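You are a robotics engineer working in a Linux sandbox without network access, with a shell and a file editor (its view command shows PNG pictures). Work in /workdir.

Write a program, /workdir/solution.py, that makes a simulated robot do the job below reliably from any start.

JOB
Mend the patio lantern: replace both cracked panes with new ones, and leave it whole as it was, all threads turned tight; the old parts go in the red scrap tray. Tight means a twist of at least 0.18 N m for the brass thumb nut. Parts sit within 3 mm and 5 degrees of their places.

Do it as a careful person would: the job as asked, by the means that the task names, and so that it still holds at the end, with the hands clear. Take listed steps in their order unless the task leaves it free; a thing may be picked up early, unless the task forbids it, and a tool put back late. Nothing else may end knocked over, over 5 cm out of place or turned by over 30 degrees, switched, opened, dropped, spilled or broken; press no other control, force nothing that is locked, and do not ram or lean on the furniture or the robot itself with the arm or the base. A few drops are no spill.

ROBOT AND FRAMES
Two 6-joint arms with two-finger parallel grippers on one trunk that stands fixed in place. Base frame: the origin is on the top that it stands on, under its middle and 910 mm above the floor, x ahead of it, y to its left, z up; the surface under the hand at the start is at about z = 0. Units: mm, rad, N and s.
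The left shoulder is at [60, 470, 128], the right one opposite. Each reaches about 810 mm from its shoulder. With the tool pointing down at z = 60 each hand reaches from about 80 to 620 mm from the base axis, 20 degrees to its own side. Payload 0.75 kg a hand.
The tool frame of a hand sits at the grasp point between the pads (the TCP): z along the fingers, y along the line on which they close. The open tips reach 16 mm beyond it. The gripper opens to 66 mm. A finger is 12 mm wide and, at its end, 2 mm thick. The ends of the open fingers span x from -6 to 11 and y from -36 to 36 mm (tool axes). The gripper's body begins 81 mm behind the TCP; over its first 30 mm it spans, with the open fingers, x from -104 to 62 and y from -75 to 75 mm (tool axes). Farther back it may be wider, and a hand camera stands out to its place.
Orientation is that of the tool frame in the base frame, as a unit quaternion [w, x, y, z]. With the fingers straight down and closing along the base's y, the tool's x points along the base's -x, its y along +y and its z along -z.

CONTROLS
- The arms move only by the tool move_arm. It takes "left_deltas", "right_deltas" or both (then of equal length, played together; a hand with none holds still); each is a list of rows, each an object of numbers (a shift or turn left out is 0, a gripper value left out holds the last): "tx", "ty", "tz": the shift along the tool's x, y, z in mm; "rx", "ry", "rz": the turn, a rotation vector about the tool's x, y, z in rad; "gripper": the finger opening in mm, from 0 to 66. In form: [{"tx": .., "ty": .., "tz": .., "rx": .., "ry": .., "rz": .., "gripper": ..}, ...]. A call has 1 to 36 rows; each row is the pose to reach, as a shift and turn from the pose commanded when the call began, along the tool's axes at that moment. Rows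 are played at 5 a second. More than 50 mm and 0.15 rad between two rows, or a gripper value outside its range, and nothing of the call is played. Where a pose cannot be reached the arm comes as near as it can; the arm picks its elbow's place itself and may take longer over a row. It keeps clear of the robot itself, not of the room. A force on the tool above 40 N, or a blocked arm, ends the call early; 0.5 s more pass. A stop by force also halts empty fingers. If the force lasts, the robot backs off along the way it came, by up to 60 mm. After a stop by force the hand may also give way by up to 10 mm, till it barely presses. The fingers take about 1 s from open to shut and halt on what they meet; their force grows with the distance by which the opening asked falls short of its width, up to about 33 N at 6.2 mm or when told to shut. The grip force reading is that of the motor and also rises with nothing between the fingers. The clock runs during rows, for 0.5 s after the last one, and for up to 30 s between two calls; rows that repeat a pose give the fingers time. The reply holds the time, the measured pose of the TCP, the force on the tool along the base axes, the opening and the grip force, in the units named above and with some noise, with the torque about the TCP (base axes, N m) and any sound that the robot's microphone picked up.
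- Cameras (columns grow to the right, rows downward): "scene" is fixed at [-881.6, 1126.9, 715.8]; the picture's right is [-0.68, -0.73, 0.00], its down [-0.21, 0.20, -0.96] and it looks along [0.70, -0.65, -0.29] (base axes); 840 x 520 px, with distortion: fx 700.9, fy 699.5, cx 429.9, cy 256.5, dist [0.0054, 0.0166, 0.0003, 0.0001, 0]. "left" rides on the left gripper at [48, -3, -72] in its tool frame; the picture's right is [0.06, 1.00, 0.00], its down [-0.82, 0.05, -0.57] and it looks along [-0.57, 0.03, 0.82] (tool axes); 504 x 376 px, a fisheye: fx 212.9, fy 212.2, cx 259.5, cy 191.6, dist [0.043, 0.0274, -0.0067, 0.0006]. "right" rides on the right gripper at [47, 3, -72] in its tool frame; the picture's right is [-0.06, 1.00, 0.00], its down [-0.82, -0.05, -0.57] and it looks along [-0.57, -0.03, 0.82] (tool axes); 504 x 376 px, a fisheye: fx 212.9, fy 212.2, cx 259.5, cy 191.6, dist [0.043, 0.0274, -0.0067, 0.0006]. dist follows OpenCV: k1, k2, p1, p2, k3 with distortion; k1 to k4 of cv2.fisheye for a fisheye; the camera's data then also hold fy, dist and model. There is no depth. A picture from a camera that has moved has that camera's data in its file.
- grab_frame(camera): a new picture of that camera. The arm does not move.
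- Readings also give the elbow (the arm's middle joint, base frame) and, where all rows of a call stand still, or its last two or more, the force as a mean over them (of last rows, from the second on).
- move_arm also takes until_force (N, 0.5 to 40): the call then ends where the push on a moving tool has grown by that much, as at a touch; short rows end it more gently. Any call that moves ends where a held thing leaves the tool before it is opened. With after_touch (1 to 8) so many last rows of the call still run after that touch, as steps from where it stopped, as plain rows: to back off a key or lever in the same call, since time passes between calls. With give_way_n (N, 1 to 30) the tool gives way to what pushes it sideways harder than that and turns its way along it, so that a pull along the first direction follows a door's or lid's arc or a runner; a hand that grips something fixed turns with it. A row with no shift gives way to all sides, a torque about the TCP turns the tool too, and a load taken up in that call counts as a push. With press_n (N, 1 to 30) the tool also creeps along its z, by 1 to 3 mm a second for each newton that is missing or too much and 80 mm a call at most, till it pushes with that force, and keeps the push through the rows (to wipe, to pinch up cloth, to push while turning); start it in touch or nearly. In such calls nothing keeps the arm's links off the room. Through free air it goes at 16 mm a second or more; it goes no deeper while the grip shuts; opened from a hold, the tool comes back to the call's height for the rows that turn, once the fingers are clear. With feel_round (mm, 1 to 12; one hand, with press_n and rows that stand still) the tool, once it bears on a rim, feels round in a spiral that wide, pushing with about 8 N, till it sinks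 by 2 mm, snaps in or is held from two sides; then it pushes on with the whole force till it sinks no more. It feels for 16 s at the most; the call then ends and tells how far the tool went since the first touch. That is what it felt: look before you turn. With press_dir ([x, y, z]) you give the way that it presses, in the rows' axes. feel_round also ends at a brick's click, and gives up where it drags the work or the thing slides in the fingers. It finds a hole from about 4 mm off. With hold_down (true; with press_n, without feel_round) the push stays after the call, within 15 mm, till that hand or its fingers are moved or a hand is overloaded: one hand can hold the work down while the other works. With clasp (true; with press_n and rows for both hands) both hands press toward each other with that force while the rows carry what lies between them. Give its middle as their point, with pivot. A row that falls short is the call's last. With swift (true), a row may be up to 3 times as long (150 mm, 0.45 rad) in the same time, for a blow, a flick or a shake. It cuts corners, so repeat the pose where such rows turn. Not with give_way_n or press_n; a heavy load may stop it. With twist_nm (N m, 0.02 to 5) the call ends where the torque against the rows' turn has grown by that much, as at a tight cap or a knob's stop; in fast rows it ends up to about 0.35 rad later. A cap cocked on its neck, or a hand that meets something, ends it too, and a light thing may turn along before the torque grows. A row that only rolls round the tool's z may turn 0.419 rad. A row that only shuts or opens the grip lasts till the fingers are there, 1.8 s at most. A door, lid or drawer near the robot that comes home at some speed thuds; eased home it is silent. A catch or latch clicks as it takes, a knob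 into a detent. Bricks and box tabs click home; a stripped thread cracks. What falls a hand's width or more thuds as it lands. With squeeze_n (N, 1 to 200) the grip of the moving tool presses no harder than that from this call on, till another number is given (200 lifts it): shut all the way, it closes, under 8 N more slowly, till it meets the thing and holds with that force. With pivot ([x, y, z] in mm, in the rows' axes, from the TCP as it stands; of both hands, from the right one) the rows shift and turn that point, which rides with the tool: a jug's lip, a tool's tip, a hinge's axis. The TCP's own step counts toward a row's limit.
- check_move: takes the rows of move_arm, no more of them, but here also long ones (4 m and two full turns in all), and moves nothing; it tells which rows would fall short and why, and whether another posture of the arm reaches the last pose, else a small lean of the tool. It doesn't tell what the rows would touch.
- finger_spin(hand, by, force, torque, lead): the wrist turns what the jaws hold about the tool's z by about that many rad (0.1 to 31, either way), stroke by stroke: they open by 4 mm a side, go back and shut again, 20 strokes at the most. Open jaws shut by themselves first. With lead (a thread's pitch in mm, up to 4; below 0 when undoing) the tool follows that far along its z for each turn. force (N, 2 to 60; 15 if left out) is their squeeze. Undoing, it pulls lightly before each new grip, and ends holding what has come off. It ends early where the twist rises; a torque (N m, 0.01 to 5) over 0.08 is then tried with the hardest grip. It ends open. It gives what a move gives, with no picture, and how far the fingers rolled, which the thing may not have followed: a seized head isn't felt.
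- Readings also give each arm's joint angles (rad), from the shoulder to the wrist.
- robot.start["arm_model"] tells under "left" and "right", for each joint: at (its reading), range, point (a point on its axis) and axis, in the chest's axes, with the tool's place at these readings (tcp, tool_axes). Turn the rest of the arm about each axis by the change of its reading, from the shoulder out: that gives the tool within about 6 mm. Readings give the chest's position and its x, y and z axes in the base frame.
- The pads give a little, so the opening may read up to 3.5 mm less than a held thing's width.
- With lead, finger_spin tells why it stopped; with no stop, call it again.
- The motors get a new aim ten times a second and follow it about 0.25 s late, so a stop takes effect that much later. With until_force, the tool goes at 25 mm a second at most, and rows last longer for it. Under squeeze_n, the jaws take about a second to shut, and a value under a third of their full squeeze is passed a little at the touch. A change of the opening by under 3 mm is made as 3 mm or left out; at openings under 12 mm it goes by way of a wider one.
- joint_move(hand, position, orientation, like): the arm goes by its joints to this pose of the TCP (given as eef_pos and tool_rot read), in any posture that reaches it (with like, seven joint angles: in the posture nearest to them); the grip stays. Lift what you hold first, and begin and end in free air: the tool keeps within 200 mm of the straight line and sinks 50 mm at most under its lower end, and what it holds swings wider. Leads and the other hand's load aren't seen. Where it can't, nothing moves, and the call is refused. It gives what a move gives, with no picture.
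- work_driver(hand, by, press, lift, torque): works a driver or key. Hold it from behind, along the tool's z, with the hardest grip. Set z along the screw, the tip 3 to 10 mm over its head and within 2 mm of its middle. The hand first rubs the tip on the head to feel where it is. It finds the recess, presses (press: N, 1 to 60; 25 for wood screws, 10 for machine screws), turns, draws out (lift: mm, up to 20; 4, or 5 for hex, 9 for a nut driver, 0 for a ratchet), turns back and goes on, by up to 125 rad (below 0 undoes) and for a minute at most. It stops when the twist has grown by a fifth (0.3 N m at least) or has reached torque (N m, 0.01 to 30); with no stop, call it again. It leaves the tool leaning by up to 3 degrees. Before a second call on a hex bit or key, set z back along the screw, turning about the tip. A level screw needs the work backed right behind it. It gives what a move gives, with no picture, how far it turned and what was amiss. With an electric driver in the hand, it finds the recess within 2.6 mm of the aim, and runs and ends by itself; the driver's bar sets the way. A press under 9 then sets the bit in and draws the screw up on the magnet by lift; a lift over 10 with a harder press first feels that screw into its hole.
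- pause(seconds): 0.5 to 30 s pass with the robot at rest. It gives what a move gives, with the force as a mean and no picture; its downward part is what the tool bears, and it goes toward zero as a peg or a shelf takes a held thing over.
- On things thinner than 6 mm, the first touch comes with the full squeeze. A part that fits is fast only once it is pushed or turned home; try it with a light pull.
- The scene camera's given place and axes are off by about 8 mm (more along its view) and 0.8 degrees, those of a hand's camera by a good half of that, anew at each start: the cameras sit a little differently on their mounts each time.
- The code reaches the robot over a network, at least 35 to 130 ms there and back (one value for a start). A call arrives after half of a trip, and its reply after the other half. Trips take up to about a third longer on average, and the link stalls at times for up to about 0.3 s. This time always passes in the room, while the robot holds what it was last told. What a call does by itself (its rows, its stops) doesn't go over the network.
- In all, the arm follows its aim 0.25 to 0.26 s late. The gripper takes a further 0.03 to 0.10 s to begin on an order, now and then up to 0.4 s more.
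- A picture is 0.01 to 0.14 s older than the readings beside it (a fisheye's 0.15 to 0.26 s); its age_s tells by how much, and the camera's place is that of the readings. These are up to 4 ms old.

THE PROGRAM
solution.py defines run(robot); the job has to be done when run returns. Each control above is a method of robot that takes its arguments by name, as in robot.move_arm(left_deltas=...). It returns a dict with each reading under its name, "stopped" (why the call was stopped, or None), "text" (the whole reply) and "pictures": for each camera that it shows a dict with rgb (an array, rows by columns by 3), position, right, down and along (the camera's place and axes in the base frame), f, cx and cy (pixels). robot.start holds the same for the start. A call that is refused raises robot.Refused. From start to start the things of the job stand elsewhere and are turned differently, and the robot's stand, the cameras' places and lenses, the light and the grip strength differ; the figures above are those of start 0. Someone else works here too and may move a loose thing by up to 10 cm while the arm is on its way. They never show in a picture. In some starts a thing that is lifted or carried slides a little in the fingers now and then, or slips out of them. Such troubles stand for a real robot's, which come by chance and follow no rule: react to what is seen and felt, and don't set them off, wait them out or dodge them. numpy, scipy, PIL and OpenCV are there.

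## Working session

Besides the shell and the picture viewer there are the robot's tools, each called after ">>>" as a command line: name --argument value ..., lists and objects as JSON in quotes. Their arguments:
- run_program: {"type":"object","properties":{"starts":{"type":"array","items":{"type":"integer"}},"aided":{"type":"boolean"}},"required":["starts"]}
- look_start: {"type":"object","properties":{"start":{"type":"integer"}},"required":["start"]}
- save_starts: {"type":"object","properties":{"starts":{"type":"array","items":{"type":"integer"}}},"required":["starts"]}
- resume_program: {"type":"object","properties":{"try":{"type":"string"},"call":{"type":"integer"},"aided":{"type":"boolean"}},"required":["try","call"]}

Start 0 reads:
t: 0.0
left_eef_pos: [301.0, 187.4, 304.0]
left_tool_rot: [-0.003, 0.0, 1.0, 0.004]
left_contact_force: [0.5, 0.0, -0.1]
left_torque: [0.03, 0.03, 0.01]
left_opening: 65.9
left_gripper_force: 0.0
left_joint angles: [0.866, 0.086, 0.0, 1.208, 0.0, 1.859, 0.864]
left_elbow: [115.2, 405.1, 422.0]
right_eef_pos: [279.4, -79.3, 303.6]
right_tool_rot: [-0.003, -0.001, 1.0, -0.005]
right_contact_force: [1.1, 0.3, 0.7]
right_torque: [-0.01, -0.01, 0.0]
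right_opening: 65.9
right_gripper_force: 0.1
right_joint angles: [1.059, 0.428, 0.0, 0.707, 0.002, 2.019, 1.058]
right_elbow: [147.1, -314.0, 376.0]
chest position: [-0.1, -0.1, 128.0]
chest axes: [[1.0, 0.0, 0.0], [0.0, 1.0, 0.0], [0.0, 0.0, 1.0]]
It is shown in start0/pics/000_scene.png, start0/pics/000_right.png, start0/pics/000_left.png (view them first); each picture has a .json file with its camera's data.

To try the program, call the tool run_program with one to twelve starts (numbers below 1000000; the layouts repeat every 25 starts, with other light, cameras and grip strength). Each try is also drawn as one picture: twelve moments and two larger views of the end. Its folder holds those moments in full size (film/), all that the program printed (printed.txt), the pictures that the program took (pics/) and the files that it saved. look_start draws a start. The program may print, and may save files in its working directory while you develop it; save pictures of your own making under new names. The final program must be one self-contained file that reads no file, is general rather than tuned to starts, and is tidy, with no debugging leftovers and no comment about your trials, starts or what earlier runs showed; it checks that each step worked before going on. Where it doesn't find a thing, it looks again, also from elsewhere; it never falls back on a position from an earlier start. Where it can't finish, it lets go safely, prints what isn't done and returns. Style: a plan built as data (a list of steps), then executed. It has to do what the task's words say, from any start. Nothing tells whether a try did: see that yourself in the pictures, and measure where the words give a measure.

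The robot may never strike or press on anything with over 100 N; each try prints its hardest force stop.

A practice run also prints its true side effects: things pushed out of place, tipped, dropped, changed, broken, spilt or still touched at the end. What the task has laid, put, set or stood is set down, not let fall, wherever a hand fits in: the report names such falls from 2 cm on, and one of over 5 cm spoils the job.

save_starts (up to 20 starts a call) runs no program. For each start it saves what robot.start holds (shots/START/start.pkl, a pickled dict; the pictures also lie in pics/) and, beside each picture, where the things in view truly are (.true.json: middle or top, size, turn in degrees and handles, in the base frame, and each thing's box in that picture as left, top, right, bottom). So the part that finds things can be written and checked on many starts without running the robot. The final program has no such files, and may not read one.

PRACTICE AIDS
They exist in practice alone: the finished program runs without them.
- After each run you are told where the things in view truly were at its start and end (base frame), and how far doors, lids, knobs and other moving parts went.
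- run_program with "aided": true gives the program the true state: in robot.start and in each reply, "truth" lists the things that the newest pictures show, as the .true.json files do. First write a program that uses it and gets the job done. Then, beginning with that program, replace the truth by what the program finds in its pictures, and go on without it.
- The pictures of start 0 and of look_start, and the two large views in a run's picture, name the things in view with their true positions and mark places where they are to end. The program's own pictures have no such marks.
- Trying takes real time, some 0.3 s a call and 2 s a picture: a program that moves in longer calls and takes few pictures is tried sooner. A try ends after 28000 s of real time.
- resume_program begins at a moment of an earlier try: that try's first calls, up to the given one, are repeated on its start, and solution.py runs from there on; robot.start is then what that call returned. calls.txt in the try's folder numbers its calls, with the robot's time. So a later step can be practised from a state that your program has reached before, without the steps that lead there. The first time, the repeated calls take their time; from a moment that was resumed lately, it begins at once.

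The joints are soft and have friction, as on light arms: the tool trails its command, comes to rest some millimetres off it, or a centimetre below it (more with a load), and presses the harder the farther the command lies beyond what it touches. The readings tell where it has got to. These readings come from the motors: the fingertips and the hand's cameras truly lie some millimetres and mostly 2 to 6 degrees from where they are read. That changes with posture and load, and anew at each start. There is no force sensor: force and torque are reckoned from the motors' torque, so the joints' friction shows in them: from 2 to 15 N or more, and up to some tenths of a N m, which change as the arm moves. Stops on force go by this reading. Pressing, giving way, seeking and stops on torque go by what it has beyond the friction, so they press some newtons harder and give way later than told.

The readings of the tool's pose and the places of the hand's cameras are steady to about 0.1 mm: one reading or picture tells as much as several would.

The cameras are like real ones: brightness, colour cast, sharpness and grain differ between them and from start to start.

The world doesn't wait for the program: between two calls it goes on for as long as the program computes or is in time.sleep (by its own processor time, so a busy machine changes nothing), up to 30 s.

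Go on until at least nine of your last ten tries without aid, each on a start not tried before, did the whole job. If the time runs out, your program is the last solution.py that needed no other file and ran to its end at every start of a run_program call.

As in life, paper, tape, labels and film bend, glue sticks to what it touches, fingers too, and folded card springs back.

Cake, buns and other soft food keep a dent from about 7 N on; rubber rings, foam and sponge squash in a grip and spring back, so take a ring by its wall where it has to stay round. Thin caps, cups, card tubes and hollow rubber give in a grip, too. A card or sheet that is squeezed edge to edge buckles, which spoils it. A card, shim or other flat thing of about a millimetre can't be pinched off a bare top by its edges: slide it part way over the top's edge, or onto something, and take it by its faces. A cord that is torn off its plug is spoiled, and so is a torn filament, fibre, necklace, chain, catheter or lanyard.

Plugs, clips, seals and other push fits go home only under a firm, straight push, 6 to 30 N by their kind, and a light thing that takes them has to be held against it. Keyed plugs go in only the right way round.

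```bash
cd /workdir; ls -laR . | head -50; cat start0/pics/*.json; nproc; free -g; python3 -V
```

```text
.:
total 16
drwxr-xr-x  4 agent agent 4096 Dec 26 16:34 .
drwxr-xr-x 22 root  root  4096 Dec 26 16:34 ..
drwxr-xr-x  2 agent agent 4096 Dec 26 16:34 pics
drwxr-xr-x  3 agent agent 4096 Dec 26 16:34 start0

./pics:
total 8
drwxr-xr-x 2 agent agent 4096 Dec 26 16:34 .
drwxr-xr-x 4 agent agent 4096 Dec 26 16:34 ..

./start0:
total 12
drwxr-xr-x 3 agent agent 4096 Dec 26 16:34 .
drwxr-xr-x 4 agent agent 4096 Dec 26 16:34 ..
drwxr-xr-x 2 agent agent 4096 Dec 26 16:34 pics

./start0/pics:
total 1152
drwxr-xr-x 2 agent agent   4096 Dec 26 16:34 .
drwxr-xr-x 3 agent agent   4096 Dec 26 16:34 ..
-rw-r--r-- 1 agent agent    270 Jan  1  1970 000_left.json
-rw-r--r-- 1 agent agent 258185 Jan  1  1970 000_left.png
-rw-r--r-- 1 agent agent    271 Jan  1  1970 000_right.json
-rw-r--r-- 1 agent agent 271911 Jan  1  1970 000_right.png
-rw-r--r-- 1 agent agent    272 Jan  1  1970 000_scene.json
-rw-r--r-- 1 agent agent 621709 Jan  1  1970 000_scene.png
{"position": [253.8, 184.2, 375.9], "right": [-0.0575, 0.9983, 0.0094], "down": [0.8207, 0.0419, 0.5697], "along": [0.5684, 0.0404, -0.8217], "f": 212.9, "cx": 259.5, "cy": 191.6, "fy": 212.2, "dist": [0.043, 0.0274, -0.0067, 0.0006], "model": "fisheye", "age_s": 0.229}{"position": [233.0, -75.8, 375.3], "right": [0.0595, 0.9982, -0.0097], "down": [0.8197, -0.0433, 0.5712], "along": [0.5698, -0.0419, -0.8207], "f": 212.9, "cx": 259.5, "cy": 191.6, "fy": 212.2, "dist": [0.043, 0.0274, -0.0067, 0.0006], "model": "fisheye", "age_s": 0.25}{"position": [-881.6, 1126.9, 715.8], "right": [-0.6834, -0.73, 0.0], "down": [-0.2104, 0.197, -0.9576], "along": [0.6991, -0.6544, -0.2882], "f": 700.9, "cx": 429.9, "cy": 256.5, "fy": 699.5, "dist": [0.0054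, 0.0166, 0.0003, 0.0001, 0], "model": "radial", "age_s": 0.036}2
               total        used        free      shared  buff/cache   available
Mem:               3           0           3           0           0           3
Swap:              0           0           0
Python 3.13.15
```

View /workdir/start0/pics/000_scene.png

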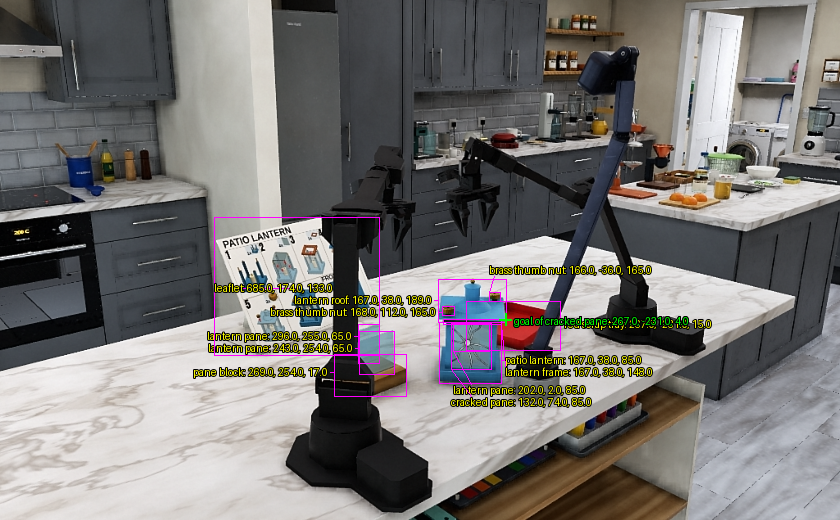

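View /workdir/start0/pics/000_right.png

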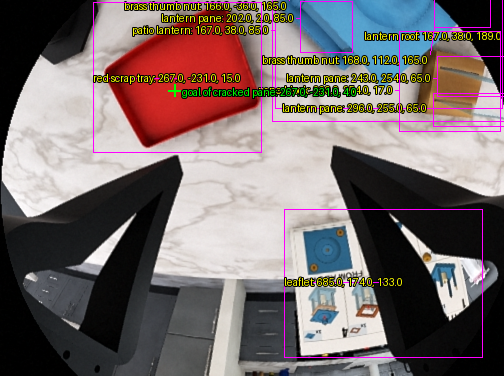

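View /workdir/start0/pics/000_left.png

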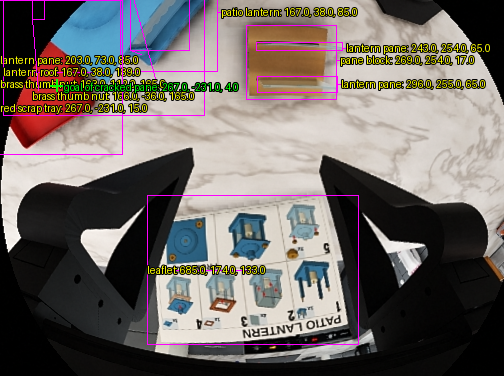

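>>> save_starts --starts '[0,1,2,3,4,5,6,7,8,9,10,11,12]'

```text
shots/0: start.pkl, pics/000_scene.true.json, pics/000_right.true.json, pics/000_left.true.json
shots/1: start.pkl, pics/000_scene.true.json, pics/000_right.true.json, pics/000_left.true.json
shots/2: start.pkl, pics/000_scene.true.json, pics/000_right.true.json, pics/000_left.true.json
shots/3: start.pkl, pics/000_scene.true.json, pics/000_right.true.json, pics/000_left.true.json
shots/4: start.pkl, pics/000_scene.true.json, pics/000_right.true.json, pics/000_left.true.json
shots/5: start.pkl, pics/000_scene.true.json, pics/000_right.true.json, pics/000_left.true.json
shots/6: start.pkl, pics/000_scene.true.json, pics/000_right.true.json, pics/000_left.true.json
shots/7: start.pkl, pics/000_scene.true.json, pics/000_right.true.json, pics/000_left.true.json
shots/8: start.pkl, pics/000_scene.true.json, pics/000_right.true.json, pics/000_left.true.json
shots/9: start.pkl, pics/000_scene.true.json, pics/000_right.true.json, pics/000_left.true.json
shots/10: start.pkl, pics/000_scene.true.json, pics/000_right.true.json, pics/000_left.true.json
shots/11: start.pkl, pics/000_scene.true.json, pics/000_right.true.json, pics/000_left.true.json
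shots/12: start.pkl, pics/000_scene.true.json, pics/000_right.true.json, pics/000_left.true.json
```

```bash
cd /workdir; ls -R shots/0; for f in shots/0/pics/*.true.json; do echo $f; python3 -c "
import json,sys
d=json.load(open('$f'))
if isinstance(d,list):
  for x in d: print(x)
else:
  for k,v in d.items():
    if isinstance(v,list):
      for x in v: print(k,x)
    else: print(k,v)
"; done
python3 -c "
import pickle
d=pickle.load(open('shots/0/start.pkl','rb'))
for k,v in d.items():
  if k=='pictures':
    for c,p in v.items(): print(c,{a:(b if a!='rgb' else b.shape) for a,b in p.items()})
  else: print(k,v)
"; python3 -c "
import cv2,scipy,numpy;print(cv2.__version__,scipy.__version__,numpy.__version__)"; pip list 2>/dev/null
```

```text
shots/0:
pics
start.pkl

shots/0/pics:
000_left.json
000_left.png
000_left.true.json
000_right.json
000_right.png
000_right.true.json
000_scene.json
000_scene.png
000_scene.true.json
shots/0/pics/000_left.true.json
time_s 0.0
things {'name': 'patio lantern', 'centre': [167.0, 38.0, 85.0], 'size': [140.0, 140.0, 170.0], 'yaw': -136.0, 'tilt': 0, 'foot_top_z': [0.0, 170.0], 'box': [120, -48, 217, 71]}
things {'name': 'lantern pane', 'centre': [243.0, 254.0, 65.0], 'size': [93.0, 3.0, 113.0], 'yaw': -89.0, 'tilt': 2, 'foot_top_z': [8.0, 121.0], 'box': [256, 42, 342, 50]}
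things {'name': 'lantern pane', 'centre': [296.0, 255.0, 65.0], 'size': [93.0, 3.0, 113.0], 'yaw': -89.0, 'tilt': 2, 'foot_top_z': [8.0, 121.0], 'box': [257, 76, 337, 92]}
things {'name': 'lantern pane', 'centre': [202.0, 2.0, 85.0], 'size': [93.0, 3.0, 113.0], 'yaw': -136.0, 'tilt': 0, 'foot_top_z': [28.0, 141.0]}
things {'name': 'lantern pane', 'centre': [203.0, 73.0, 85.0], 'size': [93.0, 3.0, 113.0], 'yaw': -46.0, 'tilt': 0, 'foot_top_z': [28.0, 141.0], 'box': [130, -12, 189, 50]}
things {'name': 'lantern frame', 'centre': [167.0, 38.0, 148.0], 'size': [128.0, 128.0, 10.0], 'yaw': -136.0, 'tilt': 0, 'foot_top_z': [143.0, 153.0]}
things {'name': 'lantern roof', 'centre': [167.0, 38.0, 189.0], 'size': [148.0, 148.0, 72.0], 'yaw': -136.0, 'tilt': 0, 'foot_top_z': [153.0, 225.0], 'box': [3, -67, 204, 115]}
things {'name': 'brass thumb nut', 'centre': [168.0, 112.0, 165.0], 'size': [26.0, 26.0, 17.0], 'yaw': -136.0, 'tilt': 0, 'foot_top_z': [157.0, 174.0], 'box': [130, -57, 181, -13]}
things {'name': 'brass thumb nut', 'centre': [166.0, -36.0, 165.0], 'size': [26.0, 26.0, 17.0], 'yaw': -136.0, 'tilt': 0, 'foot_top_z': [157.0, 174.0], 'box': [32, 0, 44, 19]}
things {'name': 'cracked pane', 'centre': [132.0, 74.0, 85.0], 'size': [93.0, 3.0, 113.0], 'yaw': -136.0, 'tilt': 0, 'foot_top_z': [28.0, 141.0]}
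things {'name': 'scrap tray', 'top': [267.0, -231.0, 4.0], 'size': [234.0, 164.0], 'yaw': -76.0}
things {'name': 'pane block', 'centre': [269.0, 254.0, 17.0], 'size': [120.0, 110.0, 34.0], 'yaw': -89.0, 'tilt': 0, 'foot_top_z': [0.0, 34.0], 'box': [246, 25, 336, 99]}
things {'name': 'red scrap tray', 'centre': [267.0, -231.0, 15.0], 'size': [240.0, 170.0, 30.0], 'yaw': -76.0, 'tilt': 0, 'foot_top_z': [0.0, 30.0], 'box': [-2, 0, 122, 154]}
things {'name': 'leaflet', 'centre': [685.0, 174.0, 133.0], 'size': [420.0, 193.0, 265.0], 'yaw': -82.0, 'tilt': 0, 'foot_top_z': [0.0, 265.0], 'box': [147, 195, 358, 344]}
shots/0/pics/000_right.true.json
time_s 0.0
things {'name': 'patio lantern', 'centre': [167.0, 38.0, 85.0], 'size': [140.0, 140.0, 170.0], 'yaw': -136.0, 'tilt': 0, 'foot_top_z': [0.0, 170.0], 'box': [275, -53, 502, 108]}
things {'name': 'lantern pane', 'centre': [243.0, 254.0, 65.0], 'size': [93.0, 3.0, 113.0], 'yaw': -89.0, 'tilt': 2, 'foot_top_z': [8.0, 121.0], 'box': [437, 56, 512, 96]}
things {'name': 'lantern pane', 'centre': [296.0, 255.0, 65.0], 'size': [93.0, 3.0, 113.0], 'yaw': -89.0, 'tilt': 2, 'foot_top_z': [8.0, 121.0], 'box': [433, 93, 509, 126]}
things {'name': 'lantern pane', 'centre': [202.0, 2.0, 85.0], 'size': [93.0, 3.0, 113.0], 'yaw': -136.0, 'tilt': 0, 'foot_top_z': [28.0, 141.0], 'box': [300, 1, 352, 52]}
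things {'name': 'lantern pane', 'centre': [203.0, 73.0, 85.0], 'size': [93.0, 3.0, 113.0], 'yaw': -46.0, 'tilt': 0, 'foot_top_z': [28.0, 141.0]}
things {'name': 'lantern frame', 'centre': [167.0, 38.0, 148.0], 'size': [128.0, 128.0, 10.0], 'yaw': -136.0, 'tilt': 0, 'foot_top_z': [143.0, 153.0]}
things {'name': 'lantern roof', 'centre': [167.0, 38.0, 189.0], 'size': [148.0, 148.0, 72.0], 'yaw': -136.0, 'tilt': 0, 'foot_top_z': [153.0, 225.0], 'box': [272, -70, 511, 121]}
things {'name': 'brass thumb nut', 'centre': [168.0, 112.0, 165.0], 'size': [26.0, 26.0, 17.0], 'yaw': -136.0, 'tilt': 0, 'foot_top_z': [157.0, 174.0], 'box': [434, -32, 490, 27]}
things {'name': 'brass thumb nut', 'centre': [166.0, -36.0, 165.0], 'size': [26.0, 26.0, 17.0], 'yaw': -136.0, 'tilt': 0, 'foot_top_z': [157.0, 174.0], 'box': [293, -52, 337, -13]}
things {'name': 'cracked pane', 'centre': [132.0, 74.0, 85.0], 'size': [93.0, 3.0, 113.0], 'yaw': -136.0, 'tilt': 0, 'foot_top_z': [28.0, 141.0]}
things {'name': 'scrap tray', 'top': [267.0, -231.0, 4.0], 'size': [234.0, 164.0], 'yaw': -76.0}
things {'name': 'pane block', 'centre': [269.0, 254.0, 17.0], 'size': [120.0, 110.0, 34.0], 'yaw': -89.0, 'tilt': 0, 'foot_top_z': [0.0, 34.0], 'box': [399, 31, 500, 131]}
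things {'name': 'red scrap tray', 'centre': [267.0, -231.0, 15.0], 'size': [240.0, 170.0, 30.0], 'yaw': -76.0, 'tilt': 0, 'foot_top_z': [0.0, 30.0], 'box': [93, 2, 261, 152]}
things {'name': 'leaflet', 'centre': [685.0, 174.0, 133.0], 'size': [420.0, 193.0, 265.0], 'yaw': -82.0, 'tilt': 0, 'foot_top_z': [0.0, 265.0], 'box': [284, 209, 482, 357]}
shots/0/pics/000_scene.true.json
time_s 0.0
things {'name': 'patio lantern', 'centre': [167.0, 38.0, 85.0], 'size': [140.0, 140.0, 170.0], 'yaw': -136.0, 'tilt': 0, 'foot_top_z': [0.0, 170.0], 'box': [439, 322, 501, 383]}
things {'name': 'lantern pane', 'centre': [243.0, 254.0, 65.0], 'size': [93.0, 3.0, 113.0], 'yaw': -89.0, 'tilt': 2, 'foot_top_z': [8.0, 121.0], 'box': [359, 331, 394, 374]}
things {'name': 'lantern pane', 'centre': [296.0, 255.0, 65.0], 'size': [93.0, 3.0, 113.0], 'yaw': -89.0, 'tilt': 2, 'foot_top_z': [8.0, 121.0], 'box': [358, 324, 379, 363]}
things {'name': 'lantern pane', 'centre': [202.0, 2.0, 85.0], 'size': [93.0, 3.0, 113.0], 'yaw': -136.0, 'tilt': 0, 'foot_top_z': [28.0, 141.0], 'box': [453, 323, 489, 351]}
things {'name': 'lantern pane', 'centre': [203.0, 73.0, 85.0], 'size': [93.0, 3.0, 113.0], 'yaw': -46.0, 'tilt': 0, 'foot_top_z': [28.0, 141.0]}
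things {'name': 'lantern frame', 'centre': [167.0, 38.0, 148.0], 'size': [128.0, 128.0, 10.0], 'yaw': -136.0, 'tilt': 0, 'foot_top_z': [143.0, 153.0], 'box': [443, 319, 501, 324]}
things {'name': 'lantern roof', 'centre': [167.0, 38.0, 189.0], 'size': [148.0, 148.0, 72.0], 'yaw': -136.0, 'tilt': 0, 'foot_top_z': [153.0, 225.0], 'box': [438, 279, 506, 322]}
things {'name': 'brass thumb nut', 'centre': [168.0, 112.0, 165.0], 'size': [26.0, 26.0, 17.0], 'yaw': -136.0, 'tilt': 0, 'foot_top_z': [157.0, 174.0], 'box': [442, 306, 454, 315]}
things {'name': 'brass thumb nut', 'centre': [166.0, -36.0, 165.0], 'size': [26.0, 26.0, 17.0], 'yaw': -136.0, 'tilt': 0, 'foot_top_z': [157.0, 174.0], 'box': [489, 292, 500, 301]}
things {'name': 'cracked pane', 'centre': [132.0, 74.0, 85.0], 'size': [93.0, 3.0, 113.0], 'yaw': -136.0, 'tilt': 0, 'foot_top_z': [28.0, 141.0], 'box': [451, 323, 491, 369]}
things {'name': 'scrap tray', 'top': [267.0, -231.0, 4.0], 'size': [234.0, 164.0], 'yaw': -76.0}
things {'name': 'pane block', 'centre': [269.0, 254.0, 17.0], 'size': [120.0, 110.0, 34.0], 'yaw': -89.0, 'tilt': 0, 'foot_top_z': [0.0, 34.0], 'box': [334, 354, 406, 396]}
things {'name': 'red scrap tray', 'centre': [267.0, -231.0, 15.0], 'size': [240.0, 170.0, 30.0], 'yaw': -76.0, 'tilt': 0, 'foot_top_z': [0.0, 30.0], 'box': [466, 301, 560, 350]}
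things {'name': 'leaflet', 'centre': [685.0, 174.0, 133.0], 'size': [420.0, 193.0, 265.0], 'yaw': -82.0, 'tilt': 0, 'foot_top_z': [0.0, 265.0], 'box': [214, 217, 379, 355]}
stopped None
text t: 0.0
left_eef_pos: [301.0, 187.4, 304.0]
left_tool_rot: [-0.003, 0.0, 1.0, 0.004]
left_contact_force: [0.5, 0.0, -0.1]
left_torque: [0.03, 0.03, 0.01]
left_opening: 65.9
left_gripper_force: 0.0
left_joint angles: [0.866, 0.086, 0.0, 1.208, 0.0, 1.859, 0.864]
left_elbow: [115.2, 405.1, 422.0]
right_eef_pos: [279.4, -79.3, 303.6]
right_tool_rot: [-0.003, -0.001, 1.0, -0.005]
right_contact_force: [1.1, 0.3, 0.7]
right_torque: [-0.01, -0.01, 0.0]
right_opening: 65.9
right_gripper_force: 0.1
right_joint angles: [1.059, 0.428, 0.0, 0.707, 0.002, 2.019, 1.058]
right_elbow: [147.1, -314.0, 376.0]
chest position: [-0.1, -0.1, 128.0]
chest axes: [[1.0, 0.0, 0.0], [0.0, 1.0, 0.0], [0.0, 0.0, 1.0]]
t 0.0
left_eef_pos [301.0, 187.4, 304.0]
left_tool_rot [-0.003, 0.0, 1.0, 0.004]
left_contact_force [0.5, 0.0, -0.1]
left_torque [0.03, 0.03, 0.01]
left_opening 65.9
left_gripper_force 0.0
left_joint angles [0.866, 0.086, 0.0, 1.208, 0.0, 1.859, 0.864]
left_elbow [115.2, 405.1, 422.0]
right_eef_pos [279.4, -79.3, 303.6]
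right_tool_rot [-0.003, -0.001, 1.0, -0.005]
right_contact_force [1.1, 0.3, 0.7]
right_torque [-0.01, -0.01, 0.0]
right_opening 65.9
right_gripper_force 0.1
right_joint angles [1.059, 0.428, 0.0, 0.707, 0.002, 2.019, 1.058]
right_elbow [147.1, -314.0, 376.0]
chest position [-0.1, -0.1, 128.0]
chest axes [[1.0, 0.0, 0.0], [0.0, 1.0, 0.0], [0.0, 0.0, 1.0]]
scene {'position': array([-881.6, 1126.9,  715.8]), 'right': array([-0.6834, -0.73  ,  0.    ]), 'down': array([-0.2104,  0.197 , -0.9576]), 'along': array([ 0.6991, -0.6544, -0.2882]), 'f': 700.9, 'cx': 429.9, 'cy': 256.5, 'fy': 699.5, 'dist': array([0.0054, 0.0166, 0.0003, 0.0001, 0.    ]), 'model': 'radial', 'age_s': 0.036, 'rgb': (520, 840, 3)}
right {'position': array([233. , -75.8, 375.3]), 'right': array([ 0.0595,  0.9982, -0.0097]), 'down': array([ 0.8197, -0.0433,  0.5712]), 'along': array([ 0.5698, -0.0419, -0.8207]), 'f': 212.9, 'cx': 259.5, 'cy': 191.6, 'fy': 212.2, 'dist': array([ 0.043 ,  0.0274, -0.0067,  0.0006]), 'model': 'fisheye', 'age_s': 0.25, 'rgb': (376, 504, 3)}
left {'position': array([253.8, 184.2, 375.9]), 'right': array([-0.0575,  0.9983,  0.0094]), 'down': array([0.8207, 0.0419, 0.5697]), 'along': array([ 0.5684,  0.0404, -0.8217]), 'f': 212.9, 'cx': 259.5, 'cy': 191.6, 'fy': 212.2, 'dist': array([ 0.043 ,  0.0274, -0.0067,  0.0006]), 'model': 'fisheye', 'age_s': 0.229, 'rgb': (376, 504, 3)}
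arm_model {'left': {'at': [0.86481, 0.0857, 0.0, 1.20829, 0.00052, 1.85912, 0.86341], 'range': [[-3.05433, 3.05433], [-1.81514, 1.22173], [0.0, 0.0], [0.03491, 3.10669], [-3.05433, 3.05433], [-1.8326, 2.19911], [-3.05433, 3.05433]], 'point': [[60.0, 470.0, -48.0], [60.0, 470.0, 0.0], [60.0, 470.0, 0.0], [115.2, 405.3, 293.8], [240.0, 258.9, 348.5], [302.4, 185.7, 375.8], [301.6, 186.6, 271.0]], 'axis': [[0.0, 0.0, -1.0], [0.761, 0.6487, 0.0], [0.0, 0.0, 0.0], [0.761, 0.6487, 0.0], [-0.6241, 0.7321, -0.2731], [0.7611, 0.6486, -0.0005], [0.008, -0.0086, 0.9999]], 'slides': [False, False, False, False, False, False, False], 'tcp': [300.9, 187.4, 176.0], 'tool_axes': [[-1.0, 0.0007, 0.0072], [0.0008, 1.0, 0.0086], [-0.0072, 0.0086, -0.9999]]}, 'right': {'at': [1.05907, 0.42726, 0.0, 0.70633, 0.00105, 2.01952, 1.05715], 'range': [[-3.05433, 3.05433], [-1.81514, 1.22173], [0.0, 0.0], [0.03491, 3.10669], [-3.05433, 3.05433], [-1.8326, 2.19911], [-3.05433, 3.05433]], 'point': [[60.0, -470.0, -48.0], [60.0, -470.0, 0.0], [60.0, -470.0, 0.0], [147.4, -314.4, 248.4], [236.1, -156.4, 333.1], [280.5, -77.4, 375.4], [279.8, -78.4, 270.7]], 'axis': [[0.0, 0.0, 1.0], [-0.8719, 0.4897, 0.0], [0.0, 0.0, 0.0], [-0.8719, 0.4897, 0.0], [0.4436, 0.7899, 0.4234], [-0.8721, 0.4893, 0.0009], [-0.0065, -0.0096, -0.9999]], 'slides': [False, False, False, False, False, False, False], 'tcp': [279.3, -79.3, 175.7], 'tool_axes': [[-1.0, -0.0015, 0.0057], [-0.0015, 1.0, -0.0096], [-0.0057, -0.0096, -0.9999]]}}
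4.12.0 1.16.1 2.3.5
```

>>> save_starts --starts '[13,14,15,16,17,18,19,20,21,22,23,24]'

```text
shots/13: start.pkl, pics/000_scene.true.json, pics/000_right.true.json, pics/000_left.true.json
shots/14: start.pkl, pics/000_scene.true.json, pics/000_right.true.json, pics/000_left.true.json
shots/15: start.pkl, pics/000_scene.true.json, pics/000_right.true.json, pics/000_left.true.json
shots/16: start.pkl, pics/000_scene.true.json, pics/000_right.true.json, pics/000_left.true.json
shots/17: start.pkl, pics/000_scene.true.json, pics/000_right.true.json, pics/000_left.true.json
shots/18: start.pkl, pics/000_scene.true.json, pics/000_right.true.json, pics/000_left.true.json
shots/19: start.pkl, pics/000_scene.true.json, pics/000_right.true.json, pics/000_left.true.json
shots/20: start.pkl, pics/000_scene.true.json, pics/000_right.true.json, pics/000_left.true.json
shots/21: start.pkl, pics/000_scene.true.json, pics/000_right.true.json, pics/000_left.true.json
shots/22: start.pkl, pics/000_scene.true.json, pics/000_right.true.json, pics/000_left.true.json
shots/23: start.pkl, pics/000_scene.true.json, pics/000_right.true.json, pics/000_left.true.json
shots/24: start.pkl, pics/000_scene.true.json, pics/000_right.true.json, pics/000_left.true.json
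```

```bash
cd /workdir; mkdir -p dev; cat > dev/tru.py <<'E'
import json,glob,pickle,numpy as np
def truth(s):
    out=[]
    for c in ('scene','left','right'):
        for x in json.load(open(f'/workdir/shots/{s}/pics/000_{c}.true.json'))['things']:
            y={k:v for k,v in x.items() if k!='box'}
            if y not in out: out.append(y)
    return out
def start(s): return pickle.load(open(f'/workdir/shots/{s}/start.pkl','rb'))
if __name__=='__main__':
  for s in range(25):
    t=truth(s); d=start(s)
    print('==',s,'L',d['left_eef_pos'],'R',d['right_eef_pos'],'scene',d['pictures']['scene']['position'],d['chest position'], d['arm_model']['left']['point'][0])
    for x in t:
        if x['name'] in('scrap tray',): continue
        print('    ',x['name'],x.get('centre'),x.get('size'),x.get('yaw'),x.get('tilt'))
E
python3 dev/tru.py | head -150
```

```text
== 0 L [301.0, 187.4, 304.0] R [279.4, -79.3, 303.6] scene [-881.6 1126.9  715.8] [-0.1, -0.1, 128.0] [60.0, 470.0, -48.0]
     patio lantern [167.0, 38.0, 85.0] [140.0, 140.0, 170.0] -136.0 0
     lantern pane [243.0, 254.0, 65.0] [93.0, 3.0, 113.0] -89.0 2
     lantern pane [296.0, 255.0, 65.0] [93.0, 3.0, 113.0] -89.0 2
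     lantern pane [202.0, 2.0, 85.0] [93.0, 3.0, 113.0] -136.0 0
     lantern pane [203.0, 73.0, 85.0] [93.0, 3.0, 113.0] -46.0 0
     lantern frame [167.0, 38.0, 148.0] [128.0, 128.0, 10.0] -136.0 0
     lantern roof [167.0, 38.0, 189.0] [148.0, 148.0, 72.0] -136.0 0
     brass thumb nut [168.0, 112.0, 165.0] [26.0, 26.0, 17.0] -136.0 0
     brass thumb nut [166.0, -36.0, 165.0] [26.0, 26.0, 17.0] -136.0 0
     cracked pane [132.0, 74.0, 85.0] [93.0, 3.0, 113.0] -136.0 0
     pane block [269.0, 254.0, 17.0] [120.0, 110.0, 34.0] -89.0 0
     red scrap tray [267.0, -231.0, 15.0] [240.0, 170.0, 30.0] -76.0 0
     leaflet [685.0, 174.0, 133.0] [420.0, 193.0, 265.0] -82.0 0
== 1 L [264.4, 119.9, 304.3] R [266.2, -116.0, 303.7] scene [ 541.1 -763.8  432. ] [-0.0, 0.1, 128.2] [60.0, 470.0, -48.0]
     patio lantern [159.0, -4.0, 85.0] [140.0, 140.0, 170.0] 84.0 0
     lantern pane [227.0, -209.0, 65.0] [93.0, 3.0, 113.0] 88.0 2
     lantern pane [174.0, -207.0, 65.0] [93.0, 3.0, 113.0] 88.0 2
     lantern pane [110.0, 1.0, 85.0] [93.0, 3.0, 113.0] 84.0 0
     lantern pane [154.0, -53.0, 85.0] [93.0, 3.0, 113.0] 174.0 0
     lantern frame [159.0, -4.0, 148.0] [128.0, 128.0, 10.0] 84.0 0
     lantern roof [159.0, -4.0, 189.0] [148.0, 148.0, 72.0] 84.0 0
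     brass thumb nut [206.0, -61.0, 165.0] [26.0, 26.0, 17.0] 84.0 0
     brass thumb nut [112.0, 54.0, 165.0] [26.0, 26.0, 17.0] 84.0 0
     cracked pane [209.0, -9.0, 85.0] [93.0, 3.0, 113.0] 84.0 0
     cracked pane [164.0, 46.0, 85.0] [93.0, 3.0, 113.0] 174.0 0
     pane block [201.0, -208.0, 17.0] [120.0, 110.0, 34.0] 88.0 0
     red scrap tray [235.0, 238.0, 15.0] [240.0, 170.0, 30.0] 100.0 0
== 2 L [281.6, 70.7, 303.3] R [277.4, -221.0, 304.8] scene [ 506.  -852.7  401.2] [-0.1, 0.0, 128.0] [60.0, 470.0, -48.0]
     patio lantern [219.0, -54.0, 85.0] [140.0, 140.0, 170.0] -19.0 0
     lantern pane [298.0, -253.0, 65.0] [93.0, 3.0, 113.0] 87.0 2
     lantern pane [245.0, -250.0, 65.0] [93.0, 3.0, 113.0] 87.0 2
     lantern pane [235.0, -6.0, 85.0] [93.0, 3.0, 113.0] -19.0 0
     lantern pane [172.0, -38.0, 85.0] [93.0, 3.0, 113.0] 71.0 0
     lantern frame [219.0, -54.0, 148.0] [128.0, 128.0, 10.0] -19.0 0
     lantern roof [219.0, -54.0, 189.0] [148.0, 148.0, 72.0] -19.0 0
     brass thumb nut [153.0, -86.0, 165.0] [26.0, 26.0, 17.0] -19.0 0
     brass thumb nut [286.0, -21.0, 165.0] [26.0, 26.0, 17.0] -19.0 0
     cracked pane [203.0, -101.0, 85.0] [93.0, 3.0, 113.0] -19.0 0
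     cracked pane [267.0, -70.0, 85.0] [93.0, 3.0, 113.0] 71.0 0
     pane block [272.0, -252.0, 17.0] [120.0, 110.0, 34.0] 87.0 0
     red scrap tray [257.0, 259.0, 15.0] [240.0, 170.0, 30.0] 79.0 0
== 3 L [305.9, 286.3, 304.8] R [300.6, -469.9, 326.6] scene [1470.6 1110.3  868. ] [-0.2, -0.1, 127.9] [60.0, 470.0, -48.0]
     patio lantern [299.0, 124.0, 85.0] [140.0, 140.0, 170.0] 56.0 0
     lantern pane [204.0, -126.0, 65.0] [93.0, 3.0, 113.0] 63.0 2
     lantern pane [157.0, -102.0, 65.0] [93.0, 3.0, 113.0] 63.0 2
     lantern pane [257.0, 153.0, 85.0] [93.0, 3.0, 113.0] 56.0 0
     lantern pane [270.0, 83.0, 85.0] [93.0, 3.0, 113.0] 146.0 0
     lantern frame [299.0, 124.0, 148.0] [128.0, 128.0, 10.0] 56.0 0
     lantern roof [299.0, 124.0, 189.0] [148.0, 148.0, 72.0] 56.0 0
     brass thumb nut [312.0, 51.0, 165.0] [26.0, 26.0, 17.0] 56.0 0
     brass thumb nut [285.0, 197.0, 165.0] [26.0, 26.0, 17.0] 56.0 0
     cracked pane [340.0, 96.0, 85.0] [93.0, 3.0, 113.0] 56.0 0
     cracked pane [327.0, 166.0, 85.0] [93.0, 3.0, 113.0] 146.0 0
     red scrap tray [258.0, 392.0, 15.0] [240.0, 170.0, 30.0] 54.0 0
== 4 L [271.5, 102.9, 303.6] R [269.5, -107.4, 303.4] scene [758.4 736.1 509.3] [-0.1, -0.0, 128.0] [60.0, 470.0, -48.0]
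     patio lantern [358.0, -36.0, 85.0] [140.0, 140.0, 170.0] 115.0 0
     lantern pane [239.0, -245.0, 65.0] [93.0, 3.0, 113.0] 90.0 2
     lantern pane [186.0, -244.0, 65.0] [93.0, 3.0, 113.0] 90.0 2
     lantern pane [313.0, -58.0, 85.0] [93.0, 3.0, 113.0] 115.0 0
     lantern pane [379.0, -82.0, 85.0] [93.0, 3.0, 113.0] -155.0 0
     lantern frame [358.0, -36.0, 148.0] [128.0, 128.0, 10.0] 115.0 0
     lantern roof [358.0, -36.0, 189.0] [148.0, 148.0, 72.0] 115.0 0
     brass thumb nut [428.0, -62.0, 165.0] [26.0, 26.0, 17.0] 115.0 0
     brass thumb nut [288.0, -11.0, 165.0] [26.0, 26.0, 17.0] 115.0 0
     cracked pane [403.0, -15.0, 85.0] [93.0, 3.0, 113.0] 115.0 0
     cracked pane [337.0, 9.0, 85.0] [93.0, 3.0, 113.0] -155.0 0
     pane block [213.0, -245.0, 17.0] [120.0, 110.0, 34.0] 90.0 0
     red scrap tray [177.0, 232.0, 15.0] [240.0, 170.0, 30.0] 92.0 0
== 5 L [284.4, 211.6, 304.4] R [285.5, -55.3, 302.4] scene [ 716.1 -652.1  466.8] [0.1, -0.0, 128.0] [60.0, 470.0, -48.0]
     patio lantern [286.0, 75.0, 85.0] [140.0, 140.0, 170.0] 23.0 0
     lantern pane [306.0, -201.0, 65.0] [93.0, 3.0, 113.0] 74.0 2
     lantern pane [255.0, -186.0, 65.0] [93.0, 3.0, 113.0] 74.0 2
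     lantern pane [266.0, 121.0, 85.0] [93.0, 3.0, 113.0] 23.0 0
     lantern pane [240.0, 56.0, 85.0] [93.0, 3.0, 113.0] 113.0 0
     lantern frame [286.0, 75.0, 148.0] [128.0, 128.0, 10.0] 23.0 0
     lantern roof [286.0, 75.0, 189.0] [148.0, 148.0, 72.0] 23.0 0
     brass thumb nut [258.0, 6.0, 165.0] [26.0, 26.0, 17.0] 23.0 0
     brass thumb nut [313.0, 144.0, 165.0] [26.0, 26.0, 17.0] 23.0 0
     cracked pane [306.0, 29.0, 85.0] [93.0, 3.0, 113.0] 23.0 0
     pane block [280.0, -193.0, 17.0] [120.0, 110.0, 34.0] 74.0 0
     red scrap tray [316.0, 352.0, 15.0] [240.0, 170.0, 30.0] 101.0 0
== 6 L [300.4, 469.8, 325.9] R [312.8, -278.6, 304.9] scene [775.5 684.  350.6] [-0.0, -0.0, 128.1] [60.0, 470.0, -48.0]
     patio lantern [159.0, -72.0, 85.0] [140.0, 140.0, 170.0] -4.0 0
     lantern pane [233.0, -310.0, 65.0] [93.0, 3.0, 113.0] 92.0 2
     lantern pane [180.0, -313.0, 65.0] [93.0, 3.0, 113.0] 92.0 2
     lantern pane [162.0, -22.0, 85.0] [93.0, 3.0, 113.0] -4.0 0
     lantern pane [109.0, -68.0, 85.0] [93.0, 3.0, 113.0] 86.0 0
     lantern frame [159.0, -72.0, 148.0] [128.0, 128.0, 10.0] -4.0 0
     lantern roof [159.0, -72.0, 189.0] [148.0, 148.0, 72.0] -4.0 0
     brass thumb nut [103.0, -120.0, 165.0] [26.0, 26.0, 17.0] -4.0 0
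     brass thumb nut [215.0, -23.0, 165.0] [26.0, 26.0, 17.0] -4.0 0
     cracked pane [155.0, -122.0, 85.0] [93.0, 3.0, 113.0] -4.0 0
     cracked pane [209.0, -75.0, 85.0] [93.0, 3.0, 113.0] 86.0 0
     pane block [207.0, -312.0, 17.0] [120.0, 110.0, 34.0] 92.0 0
     red scrap tray [206.0, 174.0, 15.0] [240.0, 170.0, 30.0] 117.0 0
== 7 L [326.7, 458.4, 341.5] R [300.9, -469.7, 326.5] scene [-735.8 1452.5  516.5] [-0.0, -0.2, 128.0] [60.0, 470.0, -48.0]
     patio lantern [76.0, 163.0, 85.0] [140.0, 140.0, 170.0] -59.0 0
     lantern pane [231.0, 350.0, 65.0] [93.0, 3.0, 113.0] -71.0 2
     lantern pane [282.0, 367.0, 65.0] [93.0, 3.0, 113.0] -71.0 2
     lantern pane [118.0, 189.0, 85.0] [93.0, 3.0, 113.0] -59.0 0
     lantern pane [49.0, 206.0, 85.0] [93.0, 3.0, 113.0] 31.0 0
     lantern frame [76.0, 163.0, 148.0] [128.0, 128.0, 10.0] -59.0 0
     lantern roof [76.0, 163.0, 189.0] [148.0, 148.0, 72.0] -59.0 0
     brass thumb nut [3.0, 180.0, 165.0] [26.0, 26.0, 17.0] -59.0 0
     brass thumb nut [148.0, 146.0, 165.0] [26.0, 26.0, 17.0] -59.0 0
     cracked pane [102.0, 120.0, 85.0] [93.0, 3.0, 113.0] 31.0 0
     pane block [257.0, 359.0, 17.0] [120.0, 110.0, 34.0] -71.0 0
== 8 L [300.6, 470.6, 326.4] R [256.1, -331.6, 367.5] scene [-310.6  686.4  626.9] [-0.0, -0.0, 127.9] [60.0, 470.0, -48.0]
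     patio lantern [202.0, -149.0, 85.0] [140.0, 140.0, 170.0] -152.0 0
     lantern pane [221.0, 62.0, 65.0] [93.0, 3.0, 113.0] -96.0 2
     lantern pane [274.0, 56.0, 65.0] [93.0, 3.0, 113.0] -96.0 2
     lantern pane [225.0, -193.0, 85.0] [93.0, 3.0, 113.0] -152.0 0
     lantern pane [246.0, -126.0, 85.0] [93.0, 3.0, 113.0] -62.0 0
     lantern frame [202.0, -149.0, 148.0] [128.0, 128.0, 10.0] -152.0 0
     lantern roof [202.0, -149.0, 189.0] [148.0, 148.0, 72.0] -152.0 0
     brass thumb nut [224.0, -78.0, 165.0] [26.0, 26.0, 17.0] -152.0 0
     brass thumb nut [180.0, -220.0, 165.0] [26.0, 26.0, 17.0] -152.0 0
     cracked pane [178.0, -105.0, 85.0] [93.0, 3.0, 113.0] -152.0 0
     red scrap tray [289.0, -431.0, 15.0] [240.0, 170.0, 30.0] -85.0 0
== 9 L [274.0, 97.2, 303.2] R [270.8, -104.8, 303.2] scene [ 512.4 -729.9  485.5] [-0.1, 0.2, 128.1] [60.0, 470.0, -48.0]
     patio lantern [259.0, -8.0, 85.0] [140.0, 140.0, 170.0] 1.0 0
     lantern pane [208.0, -216.0, 65.0] [93.0, 3.0, 113.0] 87.0 2
     lantern pane [155.0, -214.0, 65.0] [93.0, 3.0, 113.0] 87.0 2
     lantern pane [258.0, 42.0, 85.0] [93.0, 3.0, 113.0] 1.0 0
     lantern pane [209.0, -9.0, 85.0] [93.0, 3.0, 113.0] 91.0 0
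     lantern frame [259.0, -8.0, 148.0] [128.0, 128.0, 10.0] 1.0 0
     lantern roof [259.0, -8.0, 189.0] [148.0, 148.0, 72.0] 1.0 0
     brass thumb nut [208.0, -62.0, 165.0] [26.0, 26.0, 17.0] 1.0 0
     brass thumb nut [310.0, 45.0, 165.0] [26.0, 26.0, 17.0] 1.0 0
     cracked pane [260.0, -58.0, 85.0] [93.0, 3.0, 113.0] 1.0 0
     cracked pane [309.0, -7.0, 85.0] [93.0, 3.0, 113.0] 91.0 0
     pane block [181.0, -215.0, 17.0] [120.0, 110.0, 34.0] 87.0 0
     red scrap tray [268.0, 256.0, 15.0] [240.0, 170.0, 30.0] 119.0 0
== 10 L [309.9, 172.4, 304.2] R [270.6, -105.0, 303.4] scene [ 561.9 -687.7  504.1] [0.0, 0.1, 128.2] [60.0, 470.0, -48.0]
     patio lantern [173.0, 4.0, 85.0] [140.0, 140.0, 170.0] 102.0 0
     lantern pane [240.0, -213.0, 65.0] [93.0, 3.0, 113.0] 110.0 2
     lantern pane [190.0, -232.0, 65.0] [93.0, 3.0, 113.0] 110.0 2
     lantern pane [124.0, -7.0, 85.0] [93.0, 3.0, 113.0] 102.0 0
     lantern pane [183.0, -45.0, 85.0] [93.0, 3.0, 113.0] -168.0 0
     lantern frame [173.0, 4.0, 148.0] [128.0, 128.0, 10.0] 102.0 0
     lantern roof [173.0, 4.0, 189.0] [148.0, 148.0, 72.0] 102.0 0
     brass thumb nut [235.0, -37.0, 165.0] [26.0, 26.0, 17.0] 102.0 0
     brass thumb nut [110.0, 44.0, 165.0] [26.0, 26.0, 17.0] 102.0 0
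     cracked pane [222.0, 14.0, 85.0] [93.0, 3.0, 113.0] 102.0 0
     cracked pane [162.0, 53.0, 85.0] [93.0, 3.0, 113.0] -168.0 0
     pane block [215.0, -222.0, 17.0] [120.0, 110.0, 34.0] 110.0 0
     red scrap tray [241.0, 268.0, 15.0] [240.0, 170.0, 30.0] 61.0 0
== 11 L [298.5, 330.3, 346.4] R [300.4, -470.3, 326.2] scene [326.5 916.4 380. ] [0.1, -0.1, 127.9] [60.0, 470.0, -48.0]
     patio lantern [106.0, 166.0, 85.0] [140.0, 140.0, 170.0] -124.0 0
```

```bash
cd /workdir; python3 -c "
import cv2,numpy as np
for k in range(2):
  ims=[]
  for s in range(k*12,k*12+12):
    im=cv2.imread(f'shots/{s}/pics/000_scene.png'); im=cv2.resize(im,(630,390),interpolation=cv2.INTER_AREA); cv2.putText(im,str(s),(5,25),0,0.8,(0,255,255),2); ims.append(im)
  cv2.imwrite(f'dev/sc{k}.png',np.vstack([np.hstack(ims[i*3:i*3+3]) for i in range(4)]))
"
```

```text
(no output)
```

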